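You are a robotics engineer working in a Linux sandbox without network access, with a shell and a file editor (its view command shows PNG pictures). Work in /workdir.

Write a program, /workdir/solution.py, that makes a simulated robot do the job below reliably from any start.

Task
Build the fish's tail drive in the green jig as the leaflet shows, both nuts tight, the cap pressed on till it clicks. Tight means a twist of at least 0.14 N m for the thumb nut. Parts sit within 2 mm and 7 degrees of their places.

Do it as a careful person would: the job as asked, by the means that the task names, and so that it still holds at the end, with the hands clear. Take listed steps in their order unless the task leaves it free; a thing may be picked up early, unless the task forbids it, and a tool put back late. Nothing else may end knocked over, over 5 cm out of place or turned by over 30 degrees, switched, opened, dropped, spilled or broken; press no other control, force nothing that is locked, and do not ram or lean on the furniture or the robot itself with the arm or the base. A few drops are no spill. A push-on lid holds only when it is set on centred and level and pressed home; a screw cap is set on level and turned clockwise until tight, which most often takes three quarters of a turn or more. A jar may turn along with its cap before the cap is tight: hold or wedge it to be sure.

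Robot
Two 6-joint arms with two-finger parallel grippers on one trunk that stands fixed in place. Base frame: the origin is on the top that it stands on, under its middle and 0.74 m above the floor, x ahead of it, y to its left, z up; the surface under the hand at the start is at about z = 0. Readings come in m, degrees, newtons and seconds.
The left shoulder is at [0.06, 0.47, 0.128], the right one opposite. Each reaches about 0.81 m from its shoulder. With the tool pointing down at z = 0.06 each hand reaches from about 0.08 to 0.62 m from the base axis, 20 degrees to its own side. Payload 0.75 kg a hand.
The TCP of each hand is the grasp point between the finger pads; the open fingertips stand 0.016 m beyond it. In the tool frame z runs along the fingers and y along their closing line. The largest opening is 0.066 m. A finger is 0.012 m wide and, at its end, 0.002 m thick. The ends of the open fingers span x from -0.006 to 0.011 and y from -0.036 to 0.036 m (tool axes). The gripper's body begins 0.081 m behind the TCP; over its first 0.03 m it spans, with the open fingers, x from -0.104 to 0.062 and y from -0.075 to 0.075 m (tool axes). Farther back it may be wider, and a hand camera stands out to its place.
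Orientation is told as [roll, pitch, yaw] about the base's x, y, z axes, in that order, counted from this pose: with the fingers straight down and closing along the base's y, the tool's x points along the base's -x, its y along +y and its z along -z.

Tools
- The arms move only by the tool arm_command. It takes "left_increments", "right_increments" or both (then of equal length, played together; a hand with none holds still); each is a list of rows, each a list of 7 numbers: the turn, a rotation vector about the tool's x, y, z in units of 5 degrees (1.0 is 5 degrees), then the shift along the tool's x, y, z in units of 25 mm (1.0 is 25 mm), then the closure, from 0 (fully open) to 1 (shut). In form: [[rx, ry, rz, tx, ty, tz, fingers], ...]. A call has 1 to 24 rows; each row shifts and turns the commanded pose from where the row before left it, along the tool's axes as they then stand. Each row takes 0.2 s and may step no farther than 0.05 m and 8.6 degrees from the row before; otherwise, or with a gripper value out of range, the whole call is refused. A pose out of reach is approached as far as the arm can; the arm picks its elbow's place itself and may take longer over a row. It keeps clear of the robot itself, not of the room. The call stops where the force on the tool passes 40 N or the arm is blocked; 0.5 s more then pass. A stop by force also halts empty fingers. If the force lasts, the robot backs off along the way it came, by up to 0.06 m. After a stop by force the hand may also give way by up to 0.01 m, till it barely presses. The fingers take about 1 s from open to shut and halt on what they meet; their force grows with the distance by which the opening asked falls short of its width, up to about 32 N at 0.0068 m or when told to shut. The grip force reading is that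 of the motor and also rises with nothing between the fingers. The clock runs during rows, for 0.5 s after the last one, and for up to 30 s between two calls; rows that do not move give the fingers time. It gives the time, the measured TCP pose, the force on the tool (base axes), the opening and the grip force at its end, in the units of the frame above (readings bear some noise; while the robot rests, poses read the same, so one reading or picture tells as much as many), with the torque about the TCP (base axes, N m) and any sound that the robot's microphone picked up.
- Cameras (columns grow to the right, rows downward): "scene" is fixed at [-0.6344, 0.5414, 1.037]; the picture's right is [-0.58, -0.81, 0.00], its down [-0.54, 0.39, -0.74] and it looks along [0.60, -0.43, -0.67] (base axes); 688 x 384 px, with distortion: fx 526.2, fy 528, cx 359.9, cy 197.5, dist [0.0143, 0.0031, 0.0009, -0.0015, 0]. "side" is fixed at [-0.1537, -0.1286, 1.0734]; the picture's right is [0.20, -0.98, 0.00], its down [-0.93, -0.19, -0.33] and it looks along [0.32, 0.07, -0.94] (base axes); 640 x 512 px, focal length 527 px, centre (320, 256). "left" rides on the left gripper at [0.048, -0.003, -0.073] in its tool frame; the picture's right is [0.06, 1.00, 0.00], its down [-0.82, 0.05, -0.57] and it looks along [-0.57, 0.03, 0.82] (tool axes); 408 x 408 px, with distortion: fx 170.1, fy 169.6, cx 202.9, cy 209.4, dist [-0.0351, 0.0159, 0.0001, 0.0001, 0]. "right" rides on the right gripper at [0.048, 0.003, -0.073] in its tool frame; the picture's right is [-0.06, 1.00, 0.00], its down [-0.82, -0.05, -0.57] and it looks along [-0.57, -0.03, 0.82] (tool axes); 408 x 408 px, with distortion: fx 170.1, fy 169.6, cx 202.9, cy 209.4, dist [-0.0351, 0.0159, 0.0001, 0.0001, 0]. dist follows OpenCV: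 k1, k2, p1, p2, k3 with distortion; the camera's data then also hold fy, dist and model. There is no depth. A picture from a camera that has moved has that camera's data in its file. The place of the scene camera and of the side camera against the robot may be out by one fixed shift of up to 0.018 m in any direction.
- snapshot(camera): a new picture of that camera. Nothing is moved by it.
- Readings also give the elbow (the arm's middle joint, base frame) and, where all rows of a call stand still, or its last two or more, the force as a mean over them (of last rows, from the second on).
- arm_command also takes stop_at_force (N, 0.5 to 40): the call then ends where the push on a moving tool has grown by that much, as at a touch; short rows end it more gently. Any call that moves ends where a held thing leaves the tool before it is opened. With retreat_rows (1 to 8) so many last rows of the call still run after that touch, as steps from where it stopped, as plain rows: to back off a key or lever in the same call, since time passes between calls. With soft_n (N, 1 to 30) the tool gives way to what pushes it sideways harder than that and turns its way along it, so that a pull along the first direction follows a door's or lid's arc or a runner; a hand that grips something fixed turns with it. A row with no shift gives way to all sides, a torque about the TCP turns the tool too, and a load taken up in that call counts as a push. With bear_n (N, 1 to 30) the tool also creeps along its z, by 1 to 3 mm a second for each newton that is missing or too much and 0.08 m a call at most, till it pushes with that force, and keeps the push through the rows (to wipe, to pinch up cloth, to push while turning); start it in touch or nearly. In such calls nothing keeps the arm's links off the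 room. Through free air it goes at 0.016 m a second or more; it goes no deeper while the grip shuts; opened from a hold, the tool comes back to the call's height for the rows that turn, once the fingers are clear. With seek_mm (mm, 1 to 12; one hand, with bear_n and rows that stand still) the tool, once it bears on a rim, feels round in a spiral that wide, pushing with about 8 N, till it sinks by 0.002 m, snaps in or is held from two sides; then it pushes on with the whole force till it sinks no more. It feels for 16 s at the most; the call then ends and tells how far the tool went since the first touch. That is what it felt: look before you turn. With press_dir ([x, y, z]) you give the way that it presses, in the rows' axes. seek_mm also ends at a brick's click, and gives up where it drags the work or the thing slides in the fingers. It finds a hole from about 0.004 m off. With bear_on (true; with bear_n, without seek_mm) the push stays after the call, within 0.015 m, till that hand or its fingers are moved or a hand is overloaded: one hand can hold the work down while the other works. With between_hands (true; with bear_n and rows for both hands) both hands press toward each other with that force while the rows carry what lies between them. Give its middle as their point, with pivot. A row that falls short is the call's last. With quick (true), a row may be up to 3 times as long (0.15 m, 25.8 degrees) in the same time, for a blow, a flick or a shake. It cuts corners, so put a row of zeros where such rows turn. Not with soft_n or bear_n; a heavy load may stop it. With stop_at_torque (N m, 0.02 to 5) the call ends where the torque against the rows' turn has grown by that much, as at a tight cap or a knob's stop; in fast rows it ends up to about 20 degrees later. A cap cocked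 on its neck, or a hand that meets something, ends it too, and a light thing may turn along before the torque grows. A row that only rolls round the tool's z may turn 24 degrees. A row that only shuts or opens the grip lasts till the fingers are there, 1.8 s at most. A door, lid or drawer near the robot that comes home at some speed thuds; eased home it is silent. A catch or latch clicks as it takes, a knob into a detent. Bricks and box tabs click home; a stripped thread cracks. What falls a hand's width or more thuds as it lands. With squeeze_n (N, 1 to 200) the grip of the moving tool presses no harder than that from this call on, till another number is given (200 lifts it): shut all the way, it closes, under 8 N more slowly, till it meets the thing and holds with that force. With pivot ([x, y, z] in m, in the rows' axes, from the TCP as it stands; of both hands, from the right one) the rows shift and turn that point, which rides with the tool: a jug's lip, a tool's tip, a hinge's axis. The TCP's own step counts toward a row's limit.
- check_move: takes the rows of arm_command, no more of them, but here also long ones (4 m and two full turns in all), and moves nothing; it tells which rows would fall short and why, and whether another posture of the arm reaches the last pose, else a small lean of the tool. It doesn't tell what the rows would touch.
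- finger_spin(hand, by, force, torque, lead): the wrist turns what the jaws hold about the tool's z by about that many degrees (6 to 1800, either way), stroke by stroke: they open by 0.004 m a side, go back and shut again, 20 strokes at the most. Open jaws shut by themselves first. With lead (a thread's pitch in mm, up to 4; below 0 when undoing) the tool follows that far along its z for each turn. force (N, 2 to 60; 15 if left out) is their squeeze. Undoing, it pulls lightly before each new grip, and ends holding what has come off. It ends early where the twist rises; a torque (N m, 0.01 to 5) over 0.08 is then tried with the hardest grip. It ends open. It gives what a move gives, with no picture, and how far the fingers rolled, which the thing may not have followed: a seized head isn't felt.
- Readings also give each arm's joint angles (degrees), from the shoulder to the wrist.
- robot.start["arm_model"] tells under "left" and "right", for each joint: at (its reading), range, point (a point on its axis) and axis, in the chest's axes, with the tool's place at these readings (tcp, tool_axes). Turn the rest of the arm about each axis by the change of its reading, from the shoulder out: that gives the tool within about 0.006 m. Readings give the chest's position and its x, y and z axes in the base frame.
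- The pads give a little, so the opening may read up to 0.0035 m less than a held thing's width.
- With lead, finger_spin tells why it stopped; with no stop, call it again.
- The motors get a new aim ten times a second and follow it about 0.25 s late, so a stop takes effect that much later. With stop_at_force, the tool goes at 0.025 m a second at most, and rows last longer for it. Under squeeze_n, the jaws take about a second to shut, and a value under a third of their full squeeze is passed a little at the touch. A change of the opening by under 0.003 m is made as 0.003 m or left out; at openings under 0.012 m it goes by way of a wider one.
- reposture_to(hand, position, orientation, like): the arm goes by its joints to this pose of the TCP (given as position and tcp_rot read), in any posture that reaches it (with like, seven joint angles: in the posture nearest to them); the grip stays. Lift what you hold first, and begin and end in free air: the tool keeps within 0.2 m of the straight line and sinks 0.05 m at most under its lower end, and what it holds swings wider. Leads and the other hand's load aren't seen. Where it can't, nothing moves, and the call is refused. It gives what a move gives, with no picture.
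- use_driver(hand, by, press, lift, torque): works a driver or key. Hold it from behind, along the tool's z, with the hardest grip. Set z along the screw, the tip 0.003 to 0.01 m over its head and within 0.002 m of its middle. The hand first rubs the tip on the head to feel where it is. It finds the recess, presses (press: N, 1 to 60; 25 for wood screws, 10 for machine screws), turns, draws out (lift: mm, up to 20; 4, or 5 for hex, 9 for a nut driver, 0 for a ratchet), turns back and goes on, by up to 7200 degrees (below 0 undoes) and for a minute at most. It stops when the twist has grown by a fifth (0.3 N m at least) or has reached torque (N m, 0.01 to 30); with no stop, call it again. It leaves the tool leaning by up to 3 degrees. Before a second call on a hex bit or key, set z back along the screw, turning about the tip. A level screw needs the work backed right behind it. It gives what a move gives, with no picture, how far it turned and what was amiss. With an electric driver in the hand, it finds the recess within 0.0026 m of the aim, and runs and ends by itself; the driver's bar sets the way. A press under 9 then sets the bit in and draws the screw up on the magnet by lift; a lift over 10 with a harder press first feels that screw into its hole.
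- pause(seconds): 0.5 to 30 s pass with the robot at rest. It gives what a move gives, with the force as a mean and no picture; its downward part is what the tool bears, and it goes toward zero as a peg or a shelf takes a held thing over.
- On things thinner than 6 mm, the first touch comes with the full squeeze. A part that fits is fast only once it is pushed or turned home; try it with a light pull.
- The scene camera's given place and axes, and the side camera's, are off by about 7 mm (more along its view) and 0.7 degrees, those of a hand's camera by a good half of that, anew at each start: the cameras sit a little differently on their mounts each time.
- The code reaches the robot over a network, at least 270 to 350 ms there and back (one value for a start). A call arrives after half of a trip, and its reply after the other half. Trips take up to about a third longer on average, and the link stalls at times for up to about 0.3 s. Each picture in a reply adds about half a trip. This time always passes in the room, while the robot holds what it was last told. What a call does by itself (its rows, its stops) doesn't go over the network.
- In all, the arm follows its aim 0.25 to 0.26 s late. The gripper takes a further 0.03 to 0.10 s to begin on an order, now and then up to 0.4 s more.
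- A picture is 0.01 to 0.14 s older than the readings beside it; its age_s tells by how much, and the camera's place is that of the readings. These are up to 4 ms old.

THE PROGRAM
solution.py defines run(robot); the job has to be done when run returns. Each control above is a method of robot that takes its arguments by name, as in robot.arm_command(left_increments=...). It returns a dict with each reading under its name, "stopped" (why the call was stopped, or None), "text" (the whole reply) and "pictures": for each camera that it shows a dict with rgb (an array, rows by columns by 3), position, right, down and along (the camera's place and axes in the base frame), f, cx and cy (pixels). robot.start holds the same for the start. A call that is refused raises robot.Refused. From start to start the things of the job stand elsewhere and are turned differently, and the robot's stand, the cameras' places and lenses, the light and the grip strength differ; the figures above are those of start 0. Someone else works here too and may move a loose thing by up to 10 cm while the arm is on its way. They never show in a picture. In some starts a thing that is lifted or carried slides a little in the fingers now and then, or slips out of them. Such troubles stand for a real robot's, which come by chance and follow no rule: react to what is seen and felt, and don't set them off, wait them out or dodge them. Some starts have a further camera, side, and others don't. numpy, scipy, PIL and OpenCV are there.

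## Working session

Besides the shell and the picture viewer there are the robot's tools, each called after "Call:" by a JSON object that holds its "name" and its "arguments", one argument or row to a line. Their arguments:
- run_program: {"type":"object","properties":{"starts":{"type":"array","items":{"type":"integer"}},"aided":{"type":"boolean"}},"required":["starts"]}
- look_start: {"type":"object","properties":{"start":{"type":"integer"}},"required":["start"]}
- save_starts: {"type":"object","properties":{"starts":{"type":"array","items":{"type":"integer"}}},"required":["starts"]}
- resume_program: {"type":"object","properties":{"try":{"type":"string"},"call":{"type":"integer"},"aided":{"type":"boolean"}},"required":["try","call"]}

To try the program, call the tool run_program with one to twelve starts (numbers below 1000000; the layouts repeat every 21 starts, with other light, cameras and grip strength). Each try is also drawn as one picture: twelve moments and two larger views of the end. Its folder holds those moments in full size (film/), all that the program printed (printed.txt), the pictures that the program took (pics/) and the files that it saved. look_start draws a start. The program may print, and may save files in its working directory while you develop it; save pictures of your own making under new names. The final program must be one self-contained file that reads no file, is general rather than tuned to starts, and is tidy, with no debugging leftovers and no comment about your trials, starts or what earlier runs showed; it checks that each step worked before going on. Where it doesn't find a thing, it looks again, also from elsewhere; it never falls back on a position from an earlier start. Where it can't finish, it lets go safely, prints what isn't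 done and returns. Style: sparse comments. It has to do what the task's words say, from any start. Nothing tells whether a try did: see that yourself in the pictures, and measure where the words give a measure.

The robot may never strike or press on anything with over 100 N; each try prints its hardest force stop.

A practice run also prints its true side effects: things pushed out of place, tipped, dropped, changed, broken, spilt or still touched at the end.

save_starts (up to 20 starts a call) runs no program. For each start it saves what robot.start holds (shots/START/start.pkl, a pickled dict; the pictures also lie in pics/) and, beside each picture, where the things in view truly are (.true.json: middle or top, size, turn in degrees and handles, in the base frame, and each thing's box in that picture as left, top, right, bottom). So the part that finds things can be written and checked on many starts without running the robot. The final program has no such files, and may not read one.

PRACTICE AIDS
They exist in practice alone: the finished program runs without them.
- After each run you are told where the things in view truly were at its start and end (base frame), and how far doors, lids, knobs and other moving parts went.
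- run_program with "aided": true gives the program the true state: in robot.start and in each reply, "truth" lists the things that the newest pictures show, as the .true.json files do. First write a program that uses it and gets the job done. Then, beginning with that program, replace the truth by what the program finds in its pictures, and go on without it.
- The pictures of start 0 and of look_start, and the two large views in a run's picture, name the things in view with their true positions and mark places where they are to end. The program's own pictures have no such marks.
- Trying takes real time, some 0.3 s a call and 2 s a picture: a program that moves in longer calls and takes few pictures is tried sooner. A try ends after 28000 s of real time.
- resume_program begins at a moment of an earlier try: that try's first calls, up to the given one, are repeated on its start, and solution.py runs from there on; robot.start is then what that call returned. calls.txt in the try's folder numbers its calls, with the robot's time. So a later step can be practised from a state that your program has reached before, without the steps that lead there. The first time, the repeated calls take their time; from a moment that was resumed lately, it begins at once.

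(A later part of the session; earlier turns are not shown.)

```bash
cd /workdir; cat src/l_plan.py src/m_pick.py
```

```text
# ---------------------------------------------------------------- grasps

PAD = 3.4 * MM


class Part:
    """How a part is held and where it goes, in mm and degrees.

    seat: x, y, z, turn in the chassis; tips: x, z of the fingertips in the part; entry: height over the seat at which
    it begins to slide on; over: how far something else reaches past that; ends: half its length, if it has to enter
    at both ends; alike: the turn that leaves it the same; jaws: how far they may be turned from across the chassis.
    """

    def __init__(self, seat, tips, width, entry, over=0, ends=0, alike=360, flats=True, jaws=90, teeth=0, pad=PAD):
        self.seat = flat(*np.array(seat[:3]) * MM, seat[3] * DEG)
        self.tips = np.array([tips[0], 0, tips[1]]) * MM
        self.width, self.entry, self.over, self.ends = np.array([width, entry, over, ends]) * MM
        self.alike, self.flats, self.jaws, self.teeth, self.pad = alike * DEG, flats, jaws * DEG, teeth, pad

    def hold(self, yaw, lean):
        """The tool's pose in the part."""
        tips = self.tips + 5 * MM * abs(np.sin(lean)) * UP
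        return pose(spin(yaw) @ DOWN @ turn([0, lean, 0]), tips) @ shift(-self.pad, 0, -TIP)


PARTS = {
    'chassis': Part((0, 0, 0, 0), (0, 2), 52, 5.5, ends=75),
    'crown': Part((-12.5, 0, 4, 0), (0, 7.5), 10.5, 12.2, alike=15, flats=False, jaws=35, teeth=28),
    'motor': Part((-40.9, 0, 4, 0), (-4.9, 3), 20, 7.7, ends=15),
    'middle': Part((7.5, 0, 11.7, 0), (0, 7.5), 10.5, 12, alike=15, flats=False, jaws=35, teeth=32),
    'sector': Part((34.5, 0, 19.3, 0), (0, 8), 12.6, 9.4, flats=False),
    'bridge': Part((0, 0, 28.9, 0), (0, 0), 24, 18, over=6, ends=71),
    'nut 1': Part((-71.1, 0, 40.8, 0), (0, 5), 21, 6.1, alike=15, flats=False, pad=0),
    'nut 2': Part((71.1, 0, 40.8, 0), (0, 5), 21, 6.1, alike=15, flats=False, pad=0),
    'arm': Part((34.5, 0, 37, 90), (0, 1.5), 16, 6.7, over=9, alike=180),
    'cap': Part((34.5, 0, 47, 0), (0, 4), 14, 6, alike=15, flats=False),
    'fin': Part((34.5, 0, 45.5, 90), (0, 88), 3, 14, ends=37, alike=180),
}
SWINGING = ('sector', 'arm', 'cap', 'fin')


def strain(space, T, spare=1):
    """How awkward that pose is for the arm; infinite where it will not do, with that much room to spare."""
    chain = space.arm.chain
    wrist = chain.wrist(T)
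    slack, out = chain.span - norm(wrist), norm(wrist[:2])
    q = space.arm.joints(T) if slack > 0.009 + 0.003 * spare and out > 0.15 + 0.005 * spare else None
    higher = None if q is None else space.arm.joints(shift(z=0.05) @ T, q)
    if higher is None or abs(q[5]) > (168 - 8 * spare) * DEG or chain.span - norm(wrist + 0.07 * UP) < 0.009 * spare:
        return np.inf
    clearance = min(space.clearance(q), space.clearance(higher), space.clearance((q + higher) / 2))
    if clearance < 0.0005 + 0.0025 * spare:
        return np.inf
    return (3 * max(1 - clearance / 0.02, 0) ** 2 + 3 * max(1 - slack / 0.07, 0) ** 2 + max(1 - (out - 0.155) / 0.04, 0)
            + 0.05 * q[5] ** 2 + 0.5 * out)


class Planner(Finder):
    """Chooses the arm and the grasp for each part."""

    def __init__(self, robot):
        super().__init__(robot)
        self.built, self.swing, self.spoilt, self.higher = {}, 0.0, [], 0.0
        self.origin, self.loosed, self.fin_home = None, None, None

    def nest(self, jig):
        """The chassis's place in the jig, with its motor end on the left of someone who reads the leaflet."""
        ahead = self.things['leaflet'][:3, 3] - jig[:3, 3]
        return jig @ flat(0, 0, 0.01, np.pi * (jig[:3, 0] @ np.cross(UP, ahead) > 0))

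    def place(self, name):
        """A part's seat in the chassis."""
        return PARTS[name].seat @ flat(0, 0, 0, self.swing * (name in SWINGING))

    def seat(self, name):
        return (self.things['chassis'] if self.built else self.nest(self.things['jig'])) @ self.place(name)

    def work_space(self, arm, name):
        return self.space(arm, PARTS[name].width + 0.012, ['jig', name, *self.built]).alone()

    def seating(self, space, name, hold, spare=1):
        """Strain and turn of the easiest way to set a part, held so, on its seat."""
        part, seat, options = PARTS[name], self.seat(name), [(np.inf, 0.0)]
        for yaw in np.arange(0, 359 * DEG, part.alike):
            T = seat @ flat(0, 0, 0, yaw) @ hold
            if abs(wrap(heading(T) - yaw_of(seat), np.pi)) <= part.jaws + (1 - spare) * 5 * DEG + 1e-6:
                options.append((strain(space, T, spare), yaw))
        return min(options)

    def opening(self, name):
        return min(max(PARTS[name].width + 0.02, 0.03), OPEN)

    def grasps(self, arm, name, lean):
        part, T = PARTS[name], self.things[name]
        here = self.space(arm, self.opening(name), [name, SUPPORTS.get(name)]).alone()
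        there, seating = self.work_space(arm, name), None
        for yaw in np.arange(0, 359, 180 if part.flats else 15) * DEG:
            hold = part.hold(yaw, lean)
            tried = sum(cost for other, bad, cost in self.spoilt
                        if other is arm and norm(untwist(inv(bad) @ T @ hold) * [9, 9, 9, 1, 1, 1]) < 0.11)
            cost = strain(here, T @ hold) + tried + (lean / (20 * DEG)) ** 2
            if cost < np.inf:
                if seating is None or part.alike > 90 * DEG:
                    seating = self.seating(there, name, hold)[0]
                yield cost + seating, arm, yaw, lean

    def plan(self, name):
        """Cost, arm, turn and lean of the best grasp."""
        options = [(np.inf, None, 0.0, 0.0)]
        for lean in np.array([0, 8, 16, 24, 32]) * DEG:
            if min(option[0] for option in options) > 0.5 + (lean / (20 * DEG)) ** 2:
                options += [grasp for arm in self.arms for way in {lean, -lean} for grasp in self.grasps(arm, name, way)]
        return min(options, key=lambda option: option[0])


# ---------------------------------------------------------------- picking

# First guesses of how a part has slid in the fingers: across them and out of them (mm), and swung (degrees).
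SLIDES = [(0, 0, 0), (0, 0, 12), (0, 0, -12), (0, 0, 24), (0, 0, -24), (0, 5, 0), (0, -4, 0),
          (4, 2, 0), (-4, 2, 0), (9, 1, 0), (-9, 1, 0)]


def level(T):
    return flat(*T[:3, 3], yaw_of(T))


def carried(frame, sigma):
    """Covariance, in a body's frame, of twists that have this spread in another frame."""
    R, p = frame[:3, :3], frame[:3, 3]
    M = np.block([[R, np.cross(p, R.T).T], [np.zeros((3, 3)), R]])
    return M @ np.diag(np.square(sigma)) @ M.T


def in_hand(name, grip, slide, depth=3 * MM):
    """A held part, free to slide along the pads by about so many mm and to swing between them."""
    part, swing = PARTS[name], 0.5 if name in ('cap', 'fin') else 2.0
    sigma = np.r_[np.array([0.7 * slide, 0.2, slide]) * MM, np.array([0.4, swing * slide, 0.4]) * DEG]
    spread = carried(inv(grip) @ shift(part.pad, 0, TIP - 0.004), sigma)
    spread[5, 5] += (0 if part.flats else 3 * DEG) ** 2
    return Body(MESH[kind(name)], grip, spread, True, depth=depth)


def phased(sighting, name):
    """Tries the first body with its teeth turned by parts of their pitch."""
    if PARTS[name].teeth:
        step = np.eye(len(sighting.x))[sighting.slots[0] + 5] * 2 * np.pi / PARTS[name].teeth / 5
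        window = sighting.frame(sighting.x)
        if window:
            sighting.x = max((sighting.x + k * step for k in range(-2, 3)),
                             key=lambda x: sighting.match(x, 1, window).gain())
            sighting.refine((1,))
    return sighting


def matches(sightings, scale=1):
    """Renders several fits to one view in the same window."""
    windows = np.array([sighting.frame(sighting.x) or (0, 0, 8, 8) for sighting in sightings])
    low, high = windows[:, :2].min(0), (windows[:, :2] + windows[:, 2:]).max(0)
    return (sighting.match(sighting.x, scale, (*low, *(high - low))) for sighting in sightings)


def likeliest(sightings, scale=1):
    return sightings[np.argmax([match.gain() for match in matches(sightings, scale)])]


class Picker(Planner):
    """Picks parts up and puts them down."""

    def sight_loose(self, arm, name, reach):
        """Looks at a part that lies near its noted place, and notes it anew."""
        view, mesh, T = look(arm), MESH[kind(name)], self.things[name]
        supported = name in SUPPORTS and T[2, 3] > 0.006
        guesses = [T := shift(z=0.012 * supported - T[2, 3]) @ T]
        if reach and name != 'fin':
            sweep = 36 * DEG * (PARTS[name].alike > 90 * DEG)
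            score, T = search(self.cleared([view], name)[0], mesh, T, reach, sweep)[0]
            if score < 0.8 * SIGNS[kind(name)][4]:
                return None
            guesses = [T, T @ flat(0, 0, 0, np.pi)] if name in ('chassis', 'bridge') else [T]
        sightings = []
        for T in guesses:
            bodies = [Body(mesh, T, doubt(8 if name == 'fin' else 3, 1, 0.3, 8))]
            if supported:
                bodies.append(Body(MESH[SUPPORTS[name]], flat(*T[:2, 3], 0, yaw_of(T)), doubt(6, 0.7, 0.3, 6)))
            sightings.append(phased(Sighting(view, bodies, len(bodies), doubt(0.1, 0.1, 0.2, 0.1),
                                             coarse_scales(view, bodies[0]) if reach else ()), name))
        best = likeliest(sightings)
        if best.share() < 0.2:
            return None
        self.note(name, level(best.seen()))
        return best

    def hunt(self, arm, name):
        """Looks for a part from above its last place, then all over the table."""
        last = self.things.pop(name, None)
        self.things.pop(SUPPORTS.get(name), None)
        if last is not None:
            views = []
            for yaw in (0, 120, -120):
                goal = self.lookout(arm, last[:2, 3], yaw * DEG, HIGH if name == 'fin' else 0.17)
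                if goal is not None:
                    self.space(self.use(arm)).go(goal)
                    views.append(look(arm))
                if len(views) > 1 + (name == 'fin') and self.find(name, views):
                    return
        views = [view for arm in self.arms for view in self.tour(self.use(arm))]
        if not self.find(name, views):
            raise Trouble(f'the {name} is nowhere to be seen')

    def lookout(self, arm, spot, angle, height):
        """A clear pose from which the hand looks down on a spot, turned by about that angle from facing outward."""
        out, space = spot - arm.chain.base[:2], self.space(arm).alone()
        for z in np.arange(height, HIGH + MM, 0.035):
            for back in (0, 0.04, 0.08):
                place = arm.chain.base[:2] + out * np.clip(norm(out) - back, 0.2, 0.47) / norm(out)
                goal = pointing_down((*place, z), np.arctan2(out[1], out[0]) + angle)
                q = arm.joints(goal)
                if q is not None and space.clearance(q) > 0.025:
                    return goal
        return None

    def approach(self, name):
        """Brings a hand over the part; gives the arm and its pose for the grasp."""
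        part, arm = PARTS[name], self.arms[0]
        over = shift(z=MESH[kind(name)].high[2] - part.tips[2] + 0.014)
        for _ in range(8):
            if name not in self.things:
                self.hunt(arm, name)
            before = self.things[name]
            cost, arm, yaw, lean = self.plan(name)
            if arm is None:
                raise Trouble(f'no hand can take the {name} where it lies')
            goal = before @ part.hold(yaw, lean)
            self.spoilt.append([arm, goal, 1.0])
            self.use(arm).sync()
            arm.set_gap(self.opening(name))
            self.space(arm).go(over @ goal)
            if not self.sight_loose(arm, name, 0.014):
                self.hunt(arm, name)
                continue
            T = self.things[name]
            turned = wrap(yaw_of(T) - yaw_of(before))
            goal = T @ part.hold(yaw - turned * (not part.flats), lean)
            if part.alike < 90 * DEG or abs(turned) < 20 * DEG:
                if arm.reaches(goal):
                    return arm, goal
                self.spoilt[-1][2] = np.inf
        raise Trouble(f'the {name} does not show clearly')

    def grasp(self, name):
        part = PARTS[name]
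        arm, goal = self.approach(name)
        goal = shift(z=self.higher) @ goal
        hold = inv(self.things[name]) @ goal
        arm.straight(shift(z=arm.tool[2, 3] - goal[2, 3]) @ goal)
        for _ in range(4):
            arm.through([shift(z=0.008) @ goal, goal])
            before = self.things[name]
            if not self.sight_loose(arm, name, 0):
                raise Trouble(f'the {name} is not between the fingers')
            if not part.flats:
                hold = flat(0, 0, 0, yaw_of(before) - yaw_of(self.things[name])) @ hold
            goal = self.things[name] @ hold
            miss = arm.miss(goal)
            if norm(miss[:3]) < 1.6 * MM and abs(miss[5]) < 2 * DEG:
                break
        grip = inv(arm.tool) @ self.things[name]
        grip = pose(inv(hold)[:3, :3], grip[:3, 3])
        grip[1, 3] -= apply(grip, part.tips)[1]
        self.origin = self.things[name]
        gap = self.shut(arm, name, grip)
        if not arm.load:
            self.higher = np.clip(self.higher + 1.5 * MM * np.sign(gap - part.width), -1.5 * MM, 3 * MM)
            raise Trouble(f'the fingers did not close on the {name}')
        self.higher = 0.0
        return arm

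    def shut(self, arm, name, grip):
        """Closes the fingers on a part, and opens them again unless they hold it; gives the gap that they reached."""
        opening = arm.gap
        arm.set_gap(0)
        arm.send([arm.aim_q] * 3)
        gap, arm.load = arm.gap, (name, grip)
        if not self.holds(arm):
            arm.load = None
            arm.set_gap(opening)
        return gap

    def holds(self, arm):
        width = PARTS[arm.load[0]].width
        return max(width - 4.5 * MM, 1.2 * MM) < arm.gap < width + 1.5 * MM

    def pick(self, name):
        if name != 'fin' and name in self.things:
            self.make_room(self.things[name][:3, 3], lambda: self.plan(name)[0])
        arm = self.grasp(name)
        arm.straight(shift(z=0.025) @ arm.tool, 0.04)
        self.keep_hold(arm)
        sighting = phased(Sighting(look(arm), [in_hand(*arm.load, 0.8)], scales=(3, 2, 1)), name)
        slid = self.slid(sighting)
        arm.load = name, sighting.placed(0) if slid is None else slid
        return arm

    def keep_hold(self, arm):
        if not self.holds(arm):
            raise Trouble(f'the {arm.load[0]} has slipped')

    def slid(self, sighting):
        """The held part's pose if it has clearly slid or swung out of the one that was fitted, or else None."""
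        view, name, grip = sighting.view, sighting.view.arm.load[0], sighting.placed(0)
        backdrop = [Body(body.members, sighting.seen(k)) for k, body in enumerate(sighting.bodies) if k]
        pivot, tool = shift(PARTS[name].pad, 0, TIP - 0.004), doubt(0.1, 0.1, 0.05, 0.05)
        scale = 2 if PARTS[name].ends > 0.03 else 1
        loose = in_hand(name, grip, 5.0, (6 if name == 'fin' else 2.5 / scale) * MM)
        guesses = [pivot @ pose(turn([0, pitch * DEG, 0]), (x * MM, 0, z * MM)) @ inv(pivot) @ grip for x, z, pitch in SLIDES]
        best = likeliest([Sighting(view, [loose] + backdrop, 1, tool, (), (2 * scale + 1, scale + 1), guess)
                          for guess in guesses], scale)
        best.refine(range(scale, 0, -1))
        phased(best, name)
        before, after = (apply(inv(view.arm.mount), T[:3, 3]) for T in (grip, best.placed(0)))
        swing = turn_vector(best.placed(0)[:3, :3] @ grip[:3, :3].T)[1]
        if norm(np.cross(before, after)) < MM * norm(before) and abs(swing) < 3 * DEG:
            return best.placed(0) if norm(after - before) > 4 * MM else None
        kept = Sighting(view, [in_hand(name, grip, 0.3)] + backdrop, 1, tool, scales=(1,))
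        needed = 0.3 if 1 - best.share() < 0.8 * (1 - kept.share()) else 0.6
        return best.placed(0) if Match.lead(*matches([best, kept])) > needed else None

    def release(self, arm):
        name, grip = arm.load
        self.things[name] = arm.tool @ grip
        arm.load = None
        arm.set_gap(min(max(arm.gap + 0.012, 0.026 * (name == 'fin')), OPEN))
        arm.straight(shift(z=0.055 if name == 'fin' else 0.03) @ arm.tool, 0.05, False)
        arm.sync()

    def put_back(self, arm):
        """Sets the held part down where it was taken from."""
        name, grip = arm.load
        space = self.space(arm, without=[SUPPORTS.get(name)])
        goal = min((self.origin @ flat(0, 0, 0, yaw) @ inv(grip) for yaw in np.arange(0, 359 * DEG, PARTS[name].alike)),
                   key=lambda T: strain(space, shift(z=0.01) @ T, 0))
        space.go(shift(z=0.025) @ goal)
        arm.straight(goal, 0.02, False)
        self.release(arm)
        self.things[name] = self.origin

    def make_room(self, spot, cost):
        """Slides the fin on its stand, staying near its place, if that lowers the cost of some work at a spot."""
        def cost_after(step):
            self.note('fin', shift(*step) @ here)
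            after = cost()
            self.note('fin', here)
            return after

        if 'stand' not in self.things or (now := cost()) < 3:
            return
        here = self.things['fin']
        home = here if self.fin_home is None else self.fin_home
        own, others = (np.concatenate([apply(T, MESH[kind(name)].cloud) for name, T in self.things.items()
                                       if (name in ('fin', 'stand')) == wanted]) for wanted in (True, False))
        tree, sail = KDTree(others), own[own[:, 2] > 0.13, :2]
        least = min(tree.query(own)[0].min(), 0.009) - MM
        steps = [(home - here)[:3, 3] + spin(angle) @ [length, 0, 0]
                 for angle in np.arange(0, 360, 15) * DEG for length in (0.022, 0.032, 0.04)]
        steps = [step for step in steps if all(tree.query(own + step * k / 6)[0].min() > least for k in range(1, 7))]
        steps.sort(key=lambda step: -np.linalg.norm(sail + step[:2] - spot[:2], axis=1).min())
        step = min(steps[:12] + [np.zeros(3)], key=cost_after)
        if cost_after(step) < now - 1.2:
            arm = self.grasp('fin')
            self.fin_home = home
            try:
                arm.straight(shift(*step) @ arm.tool, 0.03, False)
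            finally:
                self.release(arm)
                self.note('fin', level(shift(z=0.012 - self.things['fin'][2, 3]) @ self.things['fin']))
            self.sight_loose(arm, 'fin', 0.014)
```

```bash
cd /workdir; cat src/n_build.py src/o_fasten.py
```

```text
# ---------------------------------------------------------------- placing

NUDGES = [(0, 0), (0, 0), (1, 0), (-1, 0), (0, 0), (0, 1), (0, -1), (2, 0), (-2, 0)]


class Builder(Picker):
    """Sets parts in their places."""

    def works(self, without=None):
        """What is built so far: the jig, the chassis with its fixed parts, and those that swing on it."""
        jig = Body(MESH['jig'], self.things['jig'])
        built = {name: T for name, T in self.built.items() if name != without}
        if not built:
            return [jig]
        chassis = Body([(MESH[kind(name)], T) for name, T in built.items() if name not in SWINGING],
                       self.things['chassis'], doubt(0.5, 0.3, 0.15, 0.3))
        if 'sector' not in built:
            return [jig, chassis]
        shaft = PARTS['sector'].seat
        swinging = [(MESH[name], inv(shaft) @ T) for name, T in built.items() if name in SWINGING]
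        return [jig, chassis, Body(swinging, shaft @ flat(0, 0, 0, self.swing), doubt(0.2, 0.4, 0.5, 2.5), on=chassis)]

    def sight_works(self, view, bodies, name):
        """Fits a body and the works; gives the sighting and the seat of that part as the arm has it now."""
        sighting = Sighting(view, bodies, len(bodies), doubt(1.5, 1.5, 0.4, 0.4), scales=(3, 2, 1))
        if len(bodies) == 2:
            return sighting, self.nest(sighting.seen(1))
        if len(bodies) == 4 and sighting.share(3) > 0.3:
            self.swing = wrap(yaw_of(sighting.seen(3)) - yaw_of(sighting.seen(2)))
        return sighting, sighting.seen(2) @ self.place(name)

    def aim(self, arm, yaw):
        """Looks at the held part and the works; gives the pose that the part has to reach."""
        self.keep_hold(arm)
        (name, grip), view = arm.load, look(arm)
        sighting, seat = self.sight_works(view, [in_hand(name, grip, 0.6)] + self.works(), name)
        slid = self.slid(sighting)
        if slid is not None:
            sighting, seat = self.sight_works(view, [in_hand(name, slid, 0.6)] + self.works(), name)
        arm.load = name, sighting.placed(0)
        return seat @ flat(0, 0, 0, yaw)

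    def offset(self, arm, seat):
        """How far the held part is beside its seat, and over it, at the worse end."""
        name, grip = arm.load
        ends = np.array([[1, 0, 0], [-1, 0, 0]]) * PARTS[name].ends
        off = apply(arm.tool @ grip, ends) - apply(seat, ends)
        return np.linalg.norm(off[:, :2], axis=1).max(), off[:, 2].max()

    def wiggle(self, arm, seat, depth):
        """Turns and shifts the held part to and fro about its seat while it is let down by that depth."""
        name, grip = arm.load
        angle = min(1.2 * MM / max(PARTS[name].ends, MM), 3.5 * DEG)
        there = shift(z=self.offset(arm, seat)[1] - depth) @ seat
        figure = [(0, 0, 1), (0, 0, -1), (1, 0, 0), (-1, 0, 0), (0, 1, 0), (0, -1, 0), (1, 0, 1), (-1, 0, -1), (0, 0, 0)]
        arm.dither([there @ flat(1.2 * MM * x, 1.2 * MM * y, 0, angle * yaw) @ inv(grip) for x, y, yaw in figure])

    def offer(self, arm, yaw, nudge, seek):
        """Lets the part down into the mouth of its seat; gives the seat if it has entered."""
        part = PARTS[arm.load[0]]
        seat = self.aim(arm, yaw)
        nudge = shift(*spin(heading(arm.tool)) @ nudge)
        goal = nudge @ seat @ inv(arm.load[1])
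        for tries_left in (2, 1, 0):
            arm.straight(shift(z=part.entry + 3 * MM) @ goal, 0.03)
            if self.offset(arm, nudge @ seat)[0] < 0.7 * MM or not tries_left:
                break
            arm.straight(shift(z=part.entry + 7 * MM) @ goal)
        arm.straight(shift(z=part.entry - 3.5 * MM) @ goal, 0.02, False)
        for remedy in ['wiggle'] * part.flats + ['seek'] * seek + [None]:
            if part.ends:
                seat = self.aim(arm, yaw)
            if self.offset(arm, seat)[1] < part.entry - 1.8 * MM:
                return seat
            if remedy == 'wiggle':
                self.wiggle(arm, nudge @ seat, 3.5 * MM)
            elif remedy == 'seek':
                arm.feel(bear_n=3, seek_mm=3)
        return None

    def lower(self, arm, seat, yaw):
        """Takes a part that has entered its seat on down; tells whether it can drop the rest of the way."""
        goal = shift(z=-MM) @ seat @ inv(arm.load[1])
        goal[:2, 3] += ((arm.tool @ arm.load[1])[:2, 3] - seat[:2, 3]) / 2
        arm.straight(goal, 0.03, False)
        free = min(PARTS[arm.load[0]].entry - 2.5 * MM, 5 * MM)
        for allowed in (1.5 * MM, free, free):
            seat = self.aim(arm, yaw)
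            height = self.offset(arm, seat)[1]
            if height < allowed:
                return True
            self.wiggle(arm, seat, min(height + 2 * MM, 6 * MM))
        return self.offset(arm, self.aim(arm, yaw))[1] < free

    def insert(self, arm):
        name, grip = arm.load
        part = PARTS[name]
        options = (self.seating(self.work_space(arm, name), name, inv(grip), spare) for spare in (1, 0))
        yaw = next((yaw for cost, yaw in options if cost < np.inf), None)
        if yaw is None:
            return False
        over = shift(z=part.entry + part.over + 9 * MM) @ self.seat(name) @ flat(0, 0, 0, yaw)
        self.space(arm).go(over @ inv(grip))
        for attempt, (x, y) in enumerate(NUDGES):
            # Feeling round on top of a tall pin can tip the chassis, so there it comes last.
            seek = bool(not part.ends and (part.seat[2, 3] < 0.03 or attempt > 3))
            seat = self.offer(arm, yaw, np.array([x, y, 0]) * MM, seek)
            if seat is not None and (self.lower(arm, seat, yaw) or part.teeth):
                return True
            arm.straight(shift(z=max(over[2, 3] - (arm.tool @ arm.load[1])[2, 3], 4 * MM)) @ arm.tool, 0.03, False)
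            arm.sync()
        return False

    def vantage(self, arm, name, unlike=None):
        """Brings the hand to where its camera sees a seat aslant, from beside the chassis if it can."""
        seat, space, options = self.seat(name), self.space(arm, 0.05).alone(), [(np.inf, None)]
        for back, height in ((0.03, 0.06), (0.06, 0.07), (0.09, 0.08), (0, 0.07), (0.05, 0.15)):
            for angle in np.arange(0, 360, 30) * DEG:
                yaw = yaw_of(self.things['jig']) + angle
                T = pointing_down(seat[:3, 3] + height * UP, yaw) @ shift(back)
                q = arm.joints(T)
                if q is not None and (unlike is None or abs(wrap(yaw - unlike)) > 40 * DEG):
                    options.append((strain(space, T) + 1.5 * np.cos(angle) ** 2 + 0.3 * abs(q[5] - arm.q[5]), T))
            if min(option[0] for option in options) < 2.5:
                break
        goal = min(options, key=lambda option: option[0])[1]
        if goal is not None:
            self.space(arm).rise()
            arm.set_gap(0.05)
            self.space(arm).go(goal)

    def sight_seated(self, view, name):
        """Fits a part that has been let go on its seat; gives the sighting and the part's pose in that seat."""
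        part, works, sightings = PARTS[name], self.works(name), []
        yaw = wrap(yaw_of(self.things[name]) - yaw_of(self.seat(name)))
        place = self.place(name) if len(works) > 1 else inv(self.things['jig']) @ self.seat(name)
        for z in (self.things[name][2, 3] - self.seat(name)[2, 3], part.entry / 2):
            body = Body(MESH[kind(name)], place @ flat(0, 0, z, yaw), doubt(0.5 if part.ends else 0.25, 2.5, 1, 3),
                        on=works[len(works) > 1])
            sighting, seat = self.sight_works(view, [body] + works, name)
            sighting.seat = seat
            sightings.append(phased(sighting, name))
        best = likeliest(sightings)
        return best, inv(best.seat) @ best.seen(0)

    def inspect(self, arm, name, rise=0.0):
        """How high a part that has been let go sits over its seat, or None if it is not on it."""
        self.things[name] = self.seat(name) @ flat(0, 0, rise, yaw_of(self.things[name]) - yaw_of(self.seat(name)))
        heights = []
        for unlike in (None, True):
            self.vantage(arm, name, unlike and heading(arm.tool))
            sighting, off = self.sight_seated(look(arm), name)
            if sighting.share() > 0.3 and norm(off[:2, 3]) < 2 * MM and tilt_of(off) < 6 * DEG:
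                heights.append(apply(off, np.array([[1, 0, 0], [-1, 0, 0]]) * PARTS[name].ends)[:, 2].max() - rise)
                if heights[-1] < 1.6 * MM:
                    self.accept(name, off, rise)
                    return 0.0
        return min(heights, default=None)

    def accept(self, name, off, rise):
        if name == 'chassis':
            self.things[name] = self.nest(self.things['jig']) @ flat(*off[:2, 3], 0, yaw_of(off))
            self.built[name] = np.eye(4)
            return
        if name in ('sector', 'arm'):
            self.swing += wrap(yaw_of(off), np.pi)
        yaw = yaw_of(off) * bool(PARTS[name].teeth)
        self.built[name] = PARTS[name].seat @ flat(0, 0, rise, yaw)
        self.things[name] = self.seat(name) @ flat(0, 0, rise, yaw)

    def ease_down(self, arm, name, hold, height):
        """Takes hold again of a part that sits high on its seat, and works it down."""
        goal = shift(z=height) @ self.things[name] @ hold
        arm.set_gap(min(max(PARTS[name].width + 0.012, 0.026 * (name == 'fin')), OPEN))
        self.space(arm).go(shift(z=0.03) @ goal)
        sighting, off = self.sight_seated(look(arm), name)
        arm.straight(sighting.seen(0) @ hold, 0.04)
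        self.shut(arm, name, inv(hold))
        if arm.load:
            self.lower(arm, sighting.seat @ flat(0, 0, 0, yaw_of(off)), yaw_of(off))
            self.release(arm)
        else:
            self.space(arm).rise()

    def settle(self, arm, name, hold):
        """Sees to it that a part that was let go over its seat is right down."""
        for _ in range(3):
            height = self.inspect(arm, name)
            if not height:
                return
            self.ease_down(arm, name, hold, height)

    def install(self, name):
        if not self.loosed:
            arm = next((arm for arm in self.arms if arm.load), None) or self.pick(name)
            if not self.insert(arm):
                self.put_back(arm)
                raise Trouble(f'the {name} does not go into its seat')
            self.loosed = arm, inv(arm.load[1])
            self.release(arm)
        arm, hold = self.loosed
        if name in self.things and norm((self.things[name] - self.seat(name))[:2, 3]) < 0.01:
            self.settle(arm, name, hold)
        if name not in self.built:
            self.hunt(arm, name)
        self.loosed = None
        if name not in self.built:
            raise Trouble(f'the {name} fell beside its seat')
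        self.spoilt = []

    def recover(self):
        """Brings the hands into free air after a trouble, and notes what they have lost."""
        for arm in self.arms:
            if arm.load:
                self.rig.call('pause', seconds=1.0)
            if arm.load and not self.holds(arm):
                name, grip = arm.load
                arm.load, self.things[name], self.loosed = None, level(arm.tool @ grip), (arm, inv(grip))
                self.things[name][2, 3] = min(self.things[name][2, 3], self.seat(name)[2, 3])
            if not arm.load and arm.closure == 1:
                arm.set_gap(min(max(arm.gap + 0.012, 0.026), OPEN))
            self.space(arm).rise()

    def persist(self, step, *arguments):
        for _ in range(6):
            try:
                self.recover()
                return step(*arguments)
            except Trouble as trouble:
                print(f'{trouble}; trying again')
        raise Trouble('it did not work out in six tries')


# ---------------------------------------------------------------- fastening

THREAD = 6 * MM
PITCH = 1 * MM
CLICK = 1.5 * MM


class Fitter(Builder):
    """Does the whole job."""

    def __init__(self, robot):
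        super().__init__(robot)
        self.turned, self.drag, self.fast, self.done = {'nut 1': 0.0, 'nut 2': 0.0}, [], set(), []

    def wrist_pose(self, arm, place, angle):
        """The upright pose at a place with the last joint at that angle, or None."""
        out = place - arm.chain.base
        q = arm.joints(pointing_down(place, np.arctan2(out[1], out[0])))
        return None if q is None else pointing_down(place, heading(arm.true(np.r_[q[:5], arm.chain.clockwise * angle])))

    def wrist_range(self, arm, name):
        """The widest range of the last joint in which the hand turns freely on a nut."""
        place = (self.seat(name) @ PARTS[name].hold(0, 0))[:3, 3]
        space, runs = self.work_space(arm, name), [[]]
        for angle in np.arange(-150, 151, 10) * DEG:
            T = self.wrist_pose(arm, place, angle)
            q = None if T is None else arm.joints(T)
            if q is not None and space.clearance(q) > 0.01:
                runs[-1].append(angle)
            else:
                runs.append([])
        run = max(runs, key=len) or [0.0]
        return run[0], run[-1]

    def tighten(self, name):
        def ease(arm):
            return min(np.ptp(self.wrist_range(arm, name)), np.pi) - 5 * norm(self.seat(name)[:3, 3] - arm.chain.base)

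        arm = self.use(max(self.arms, key=ease))
        if name not in self.fast:
            self.screw(arm, name)
        if self.inspect(arm, name, -THREAD) != 0:
            raise Trouble(f'{name} is tight but does not look down')

    def screw(self, arm, name):
        """Turns a nut, stroke by stroke, till it is tight."""
        part, (low, high) = PARTS[name], self.wrist_range(arm, name)
        if high - low < 50 * DEG:
            raise Trouble(f'no room to turn {name}')
        arm.sync()
        arm.set_gap(0.031)
        tool = part.hold(0, 0)[:3, 3]
        self.space(arm).go(self.wrist_pose(arm, self.seat(name)[:3, 3] + tool + 0.024 * UP, low))
        seat = self.sight_seated(look(arm), name)[0].seat
        while self.turned[name] < 12 * 2 * np.pi:
            turns = self.turned[name] / (2 * np.pi)
            goal = self.wrist_pose(arm, seat[:3, 3] + tool - min(turns * PITCH, THREAD) * UP, low)
            for _ in range(3):
                arm.through([shift(z=0.004) @ goal, goal], 0.04)
                if norm(arm.miss(goal)[:2]) < 0.8 * MM:
                    break
            arm.set_gap(0)
            arm.send([arm.aim_q] * 2)
            if not part.width - 4.5 * MM < arm.gap < part.width + 1.5 * MM:
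                raise Trouble(f'the fingers did not close on {name}')
            arm.send([arm.chain.refine(shift(z=-2 * MM) @ arm.aim, arm.aim_q)])
            start = arm.rolled
            if self.stroke(arm, high, turns + (high - low) / (2 * np.pi) < 4.6):
                self.fast.add(name)
            self.turned[name] += arm.rolled - start
            arm.set_gap(0.031)
            if name in self.fast:
                arm.straight(shift(z=0.03) @ arm.tool, 0.05, False)
                arm.sync()
                return
            arm.sync()
            arm.roll(low - arm.rolled, 23 * DEG)
        raise Trouble(f'{name} does not get tight')

    def stroke(self, arm, high, brisk):
        """Turns a gripped nut clockwise; tells whether it has got tight."""
        if brisk and arm.roll(high - arm.rolled, 20 * DEG, stop_at_torque=0.12):
            self.drag.append(abs(arm.twist))
            return False
        while arm.rolled < high + 12 * DEG:
            twist = abs(arm.twist) - np.median(self.drag or [0.05])
            if twist > 0.185:
                return True
            if twist < 0.05 and arm.rolled > high - 30 * DEG:
                break
            arm.roll((4 if twist > 0.05 else 12) * DEG, 12 * DEG)
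        return False

    def press_cap(self):
        top = self.seat('cap')[:3, 3] + (MESH['cap'].high[2] + TIP) * UP
        options = []
        for arm in self.arms:
            space = self.work_space(arm, 'cap')
            for yaw in np.arange(0, 360, 30) * DEG:
                T = pointing_down(top, yaw) @ shift(-PAD)
                options.append((strain(space, T) + 4 * norm(top - arm.chain.base), arm, T))
        _, arm, goal = min(options, key=lambda option: option[0])
        self.use(arm).sync()
        if 'cap' not in self.fast:
            self.press(arm, goal)
        if self.inspect(arm, 'cap', -CLICK) != 0:
            raise Trouble('the cap does not look down')

    def press(self, arm, goal):
        """Bears down on the cap with shut fingers till it clicks."""
        arm.set_gap(0.03)
        self.space(arm).go(shift(z=0.012) @ goal)
        seat = self.sight_seated(look(arm), 'cap')[0].seat
        goal = shift(*(seat[:3, 3] - self.seat('cap')[:3, 3])) @ goal
        arm.set_gap(0)
        arm.straight(shift(z=2 * MM) @ goal, 0.03)
        # Under load the soft arm gives way outward, which the aim makes up for.
        inward = arm.chain.base[:2] - goal[:2, 3]
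        step = shift(*(1.75 * MM * inward / norm(inward)), -5 * MM)
        self.rig.heard, aims = '', [arm.aim_q]
        try:
            while not self.rig.clicked and len(aims) < 14:
                aims.append(arm.chain.refine(step @ arm.aim, arm.aim_q))
                arm.send(aims[-1:])
            arm.send(aims[-2::-1])
        finally:
            if self.rig.clicked:
                self.fast.add('cap')
            arm.straight(shift(z=0.02) @ arm.tool, 0.05, False)
            arm.sync()
        arm.set_gap(0.03)
        if 'cap' not in self.fast:
            raise Trouble('the cap did not click')

    def sort_nuts(self):
        """Gives each stud the nut that is easier to bring, once the fin is out of the way."""
        things = self.things
        if 'nut 1' in things and 'nut 2' in things:
            options = [things, {**things, 'nut 1': things['nut 2'], 'nut 2': things['nut 1']}]
            costs = []
            for option in options:
                self.things = {name: T for name, T in option.items() if name != 'fin'}
                costs.append(min(self.plan('nut 1')[0], 20) + min(self.plan('nut 2')[0], 20))
            self.things = options[np.argmin(costs)]

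    def room_to_turn(self, name):
        self.make_room(self.seat(name)[:3, 3],
                       lambda: 420 * DEG / (DEG + max(np.ptp(self.wrist_range(arm, name)) for arm in self.arms)))

    def build(self):
        self.persist(self.take_stock)
        for name in PARTS:
            if name == 'nut 1':
                self.sort_nuts()
            if kind(name) == 'nut':
                self.persist(self.room_to_turn, name)
            self.persist(self.install, name)
            if kind(name) == 'nut':
                self.drag = []
                self.persist(self.tighten, name)
            if name == 'cap':
                self.persist(self.press_cap)
            self.done.append(name)

    def leave(self):
        """Puts down what is still held and takes the hands clear."""
        def unload(arm):
            if arm.load:
                self.put_back(arm)

        for step in (unload, self.park):
            for arm in self.arms:
                with contextlib.suppress(Trouble):
                    self.persist(step, arm)


def run(robot):
    job = Fitter(robot)
    try:
        job.build()
        print('The tail drive is built.')
    except Exception as error:
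        print(f'Stopped: {error!r}. Not done: {", ".join(name for name in PARTS if name not in job.done)}.')
    job.leave()
```

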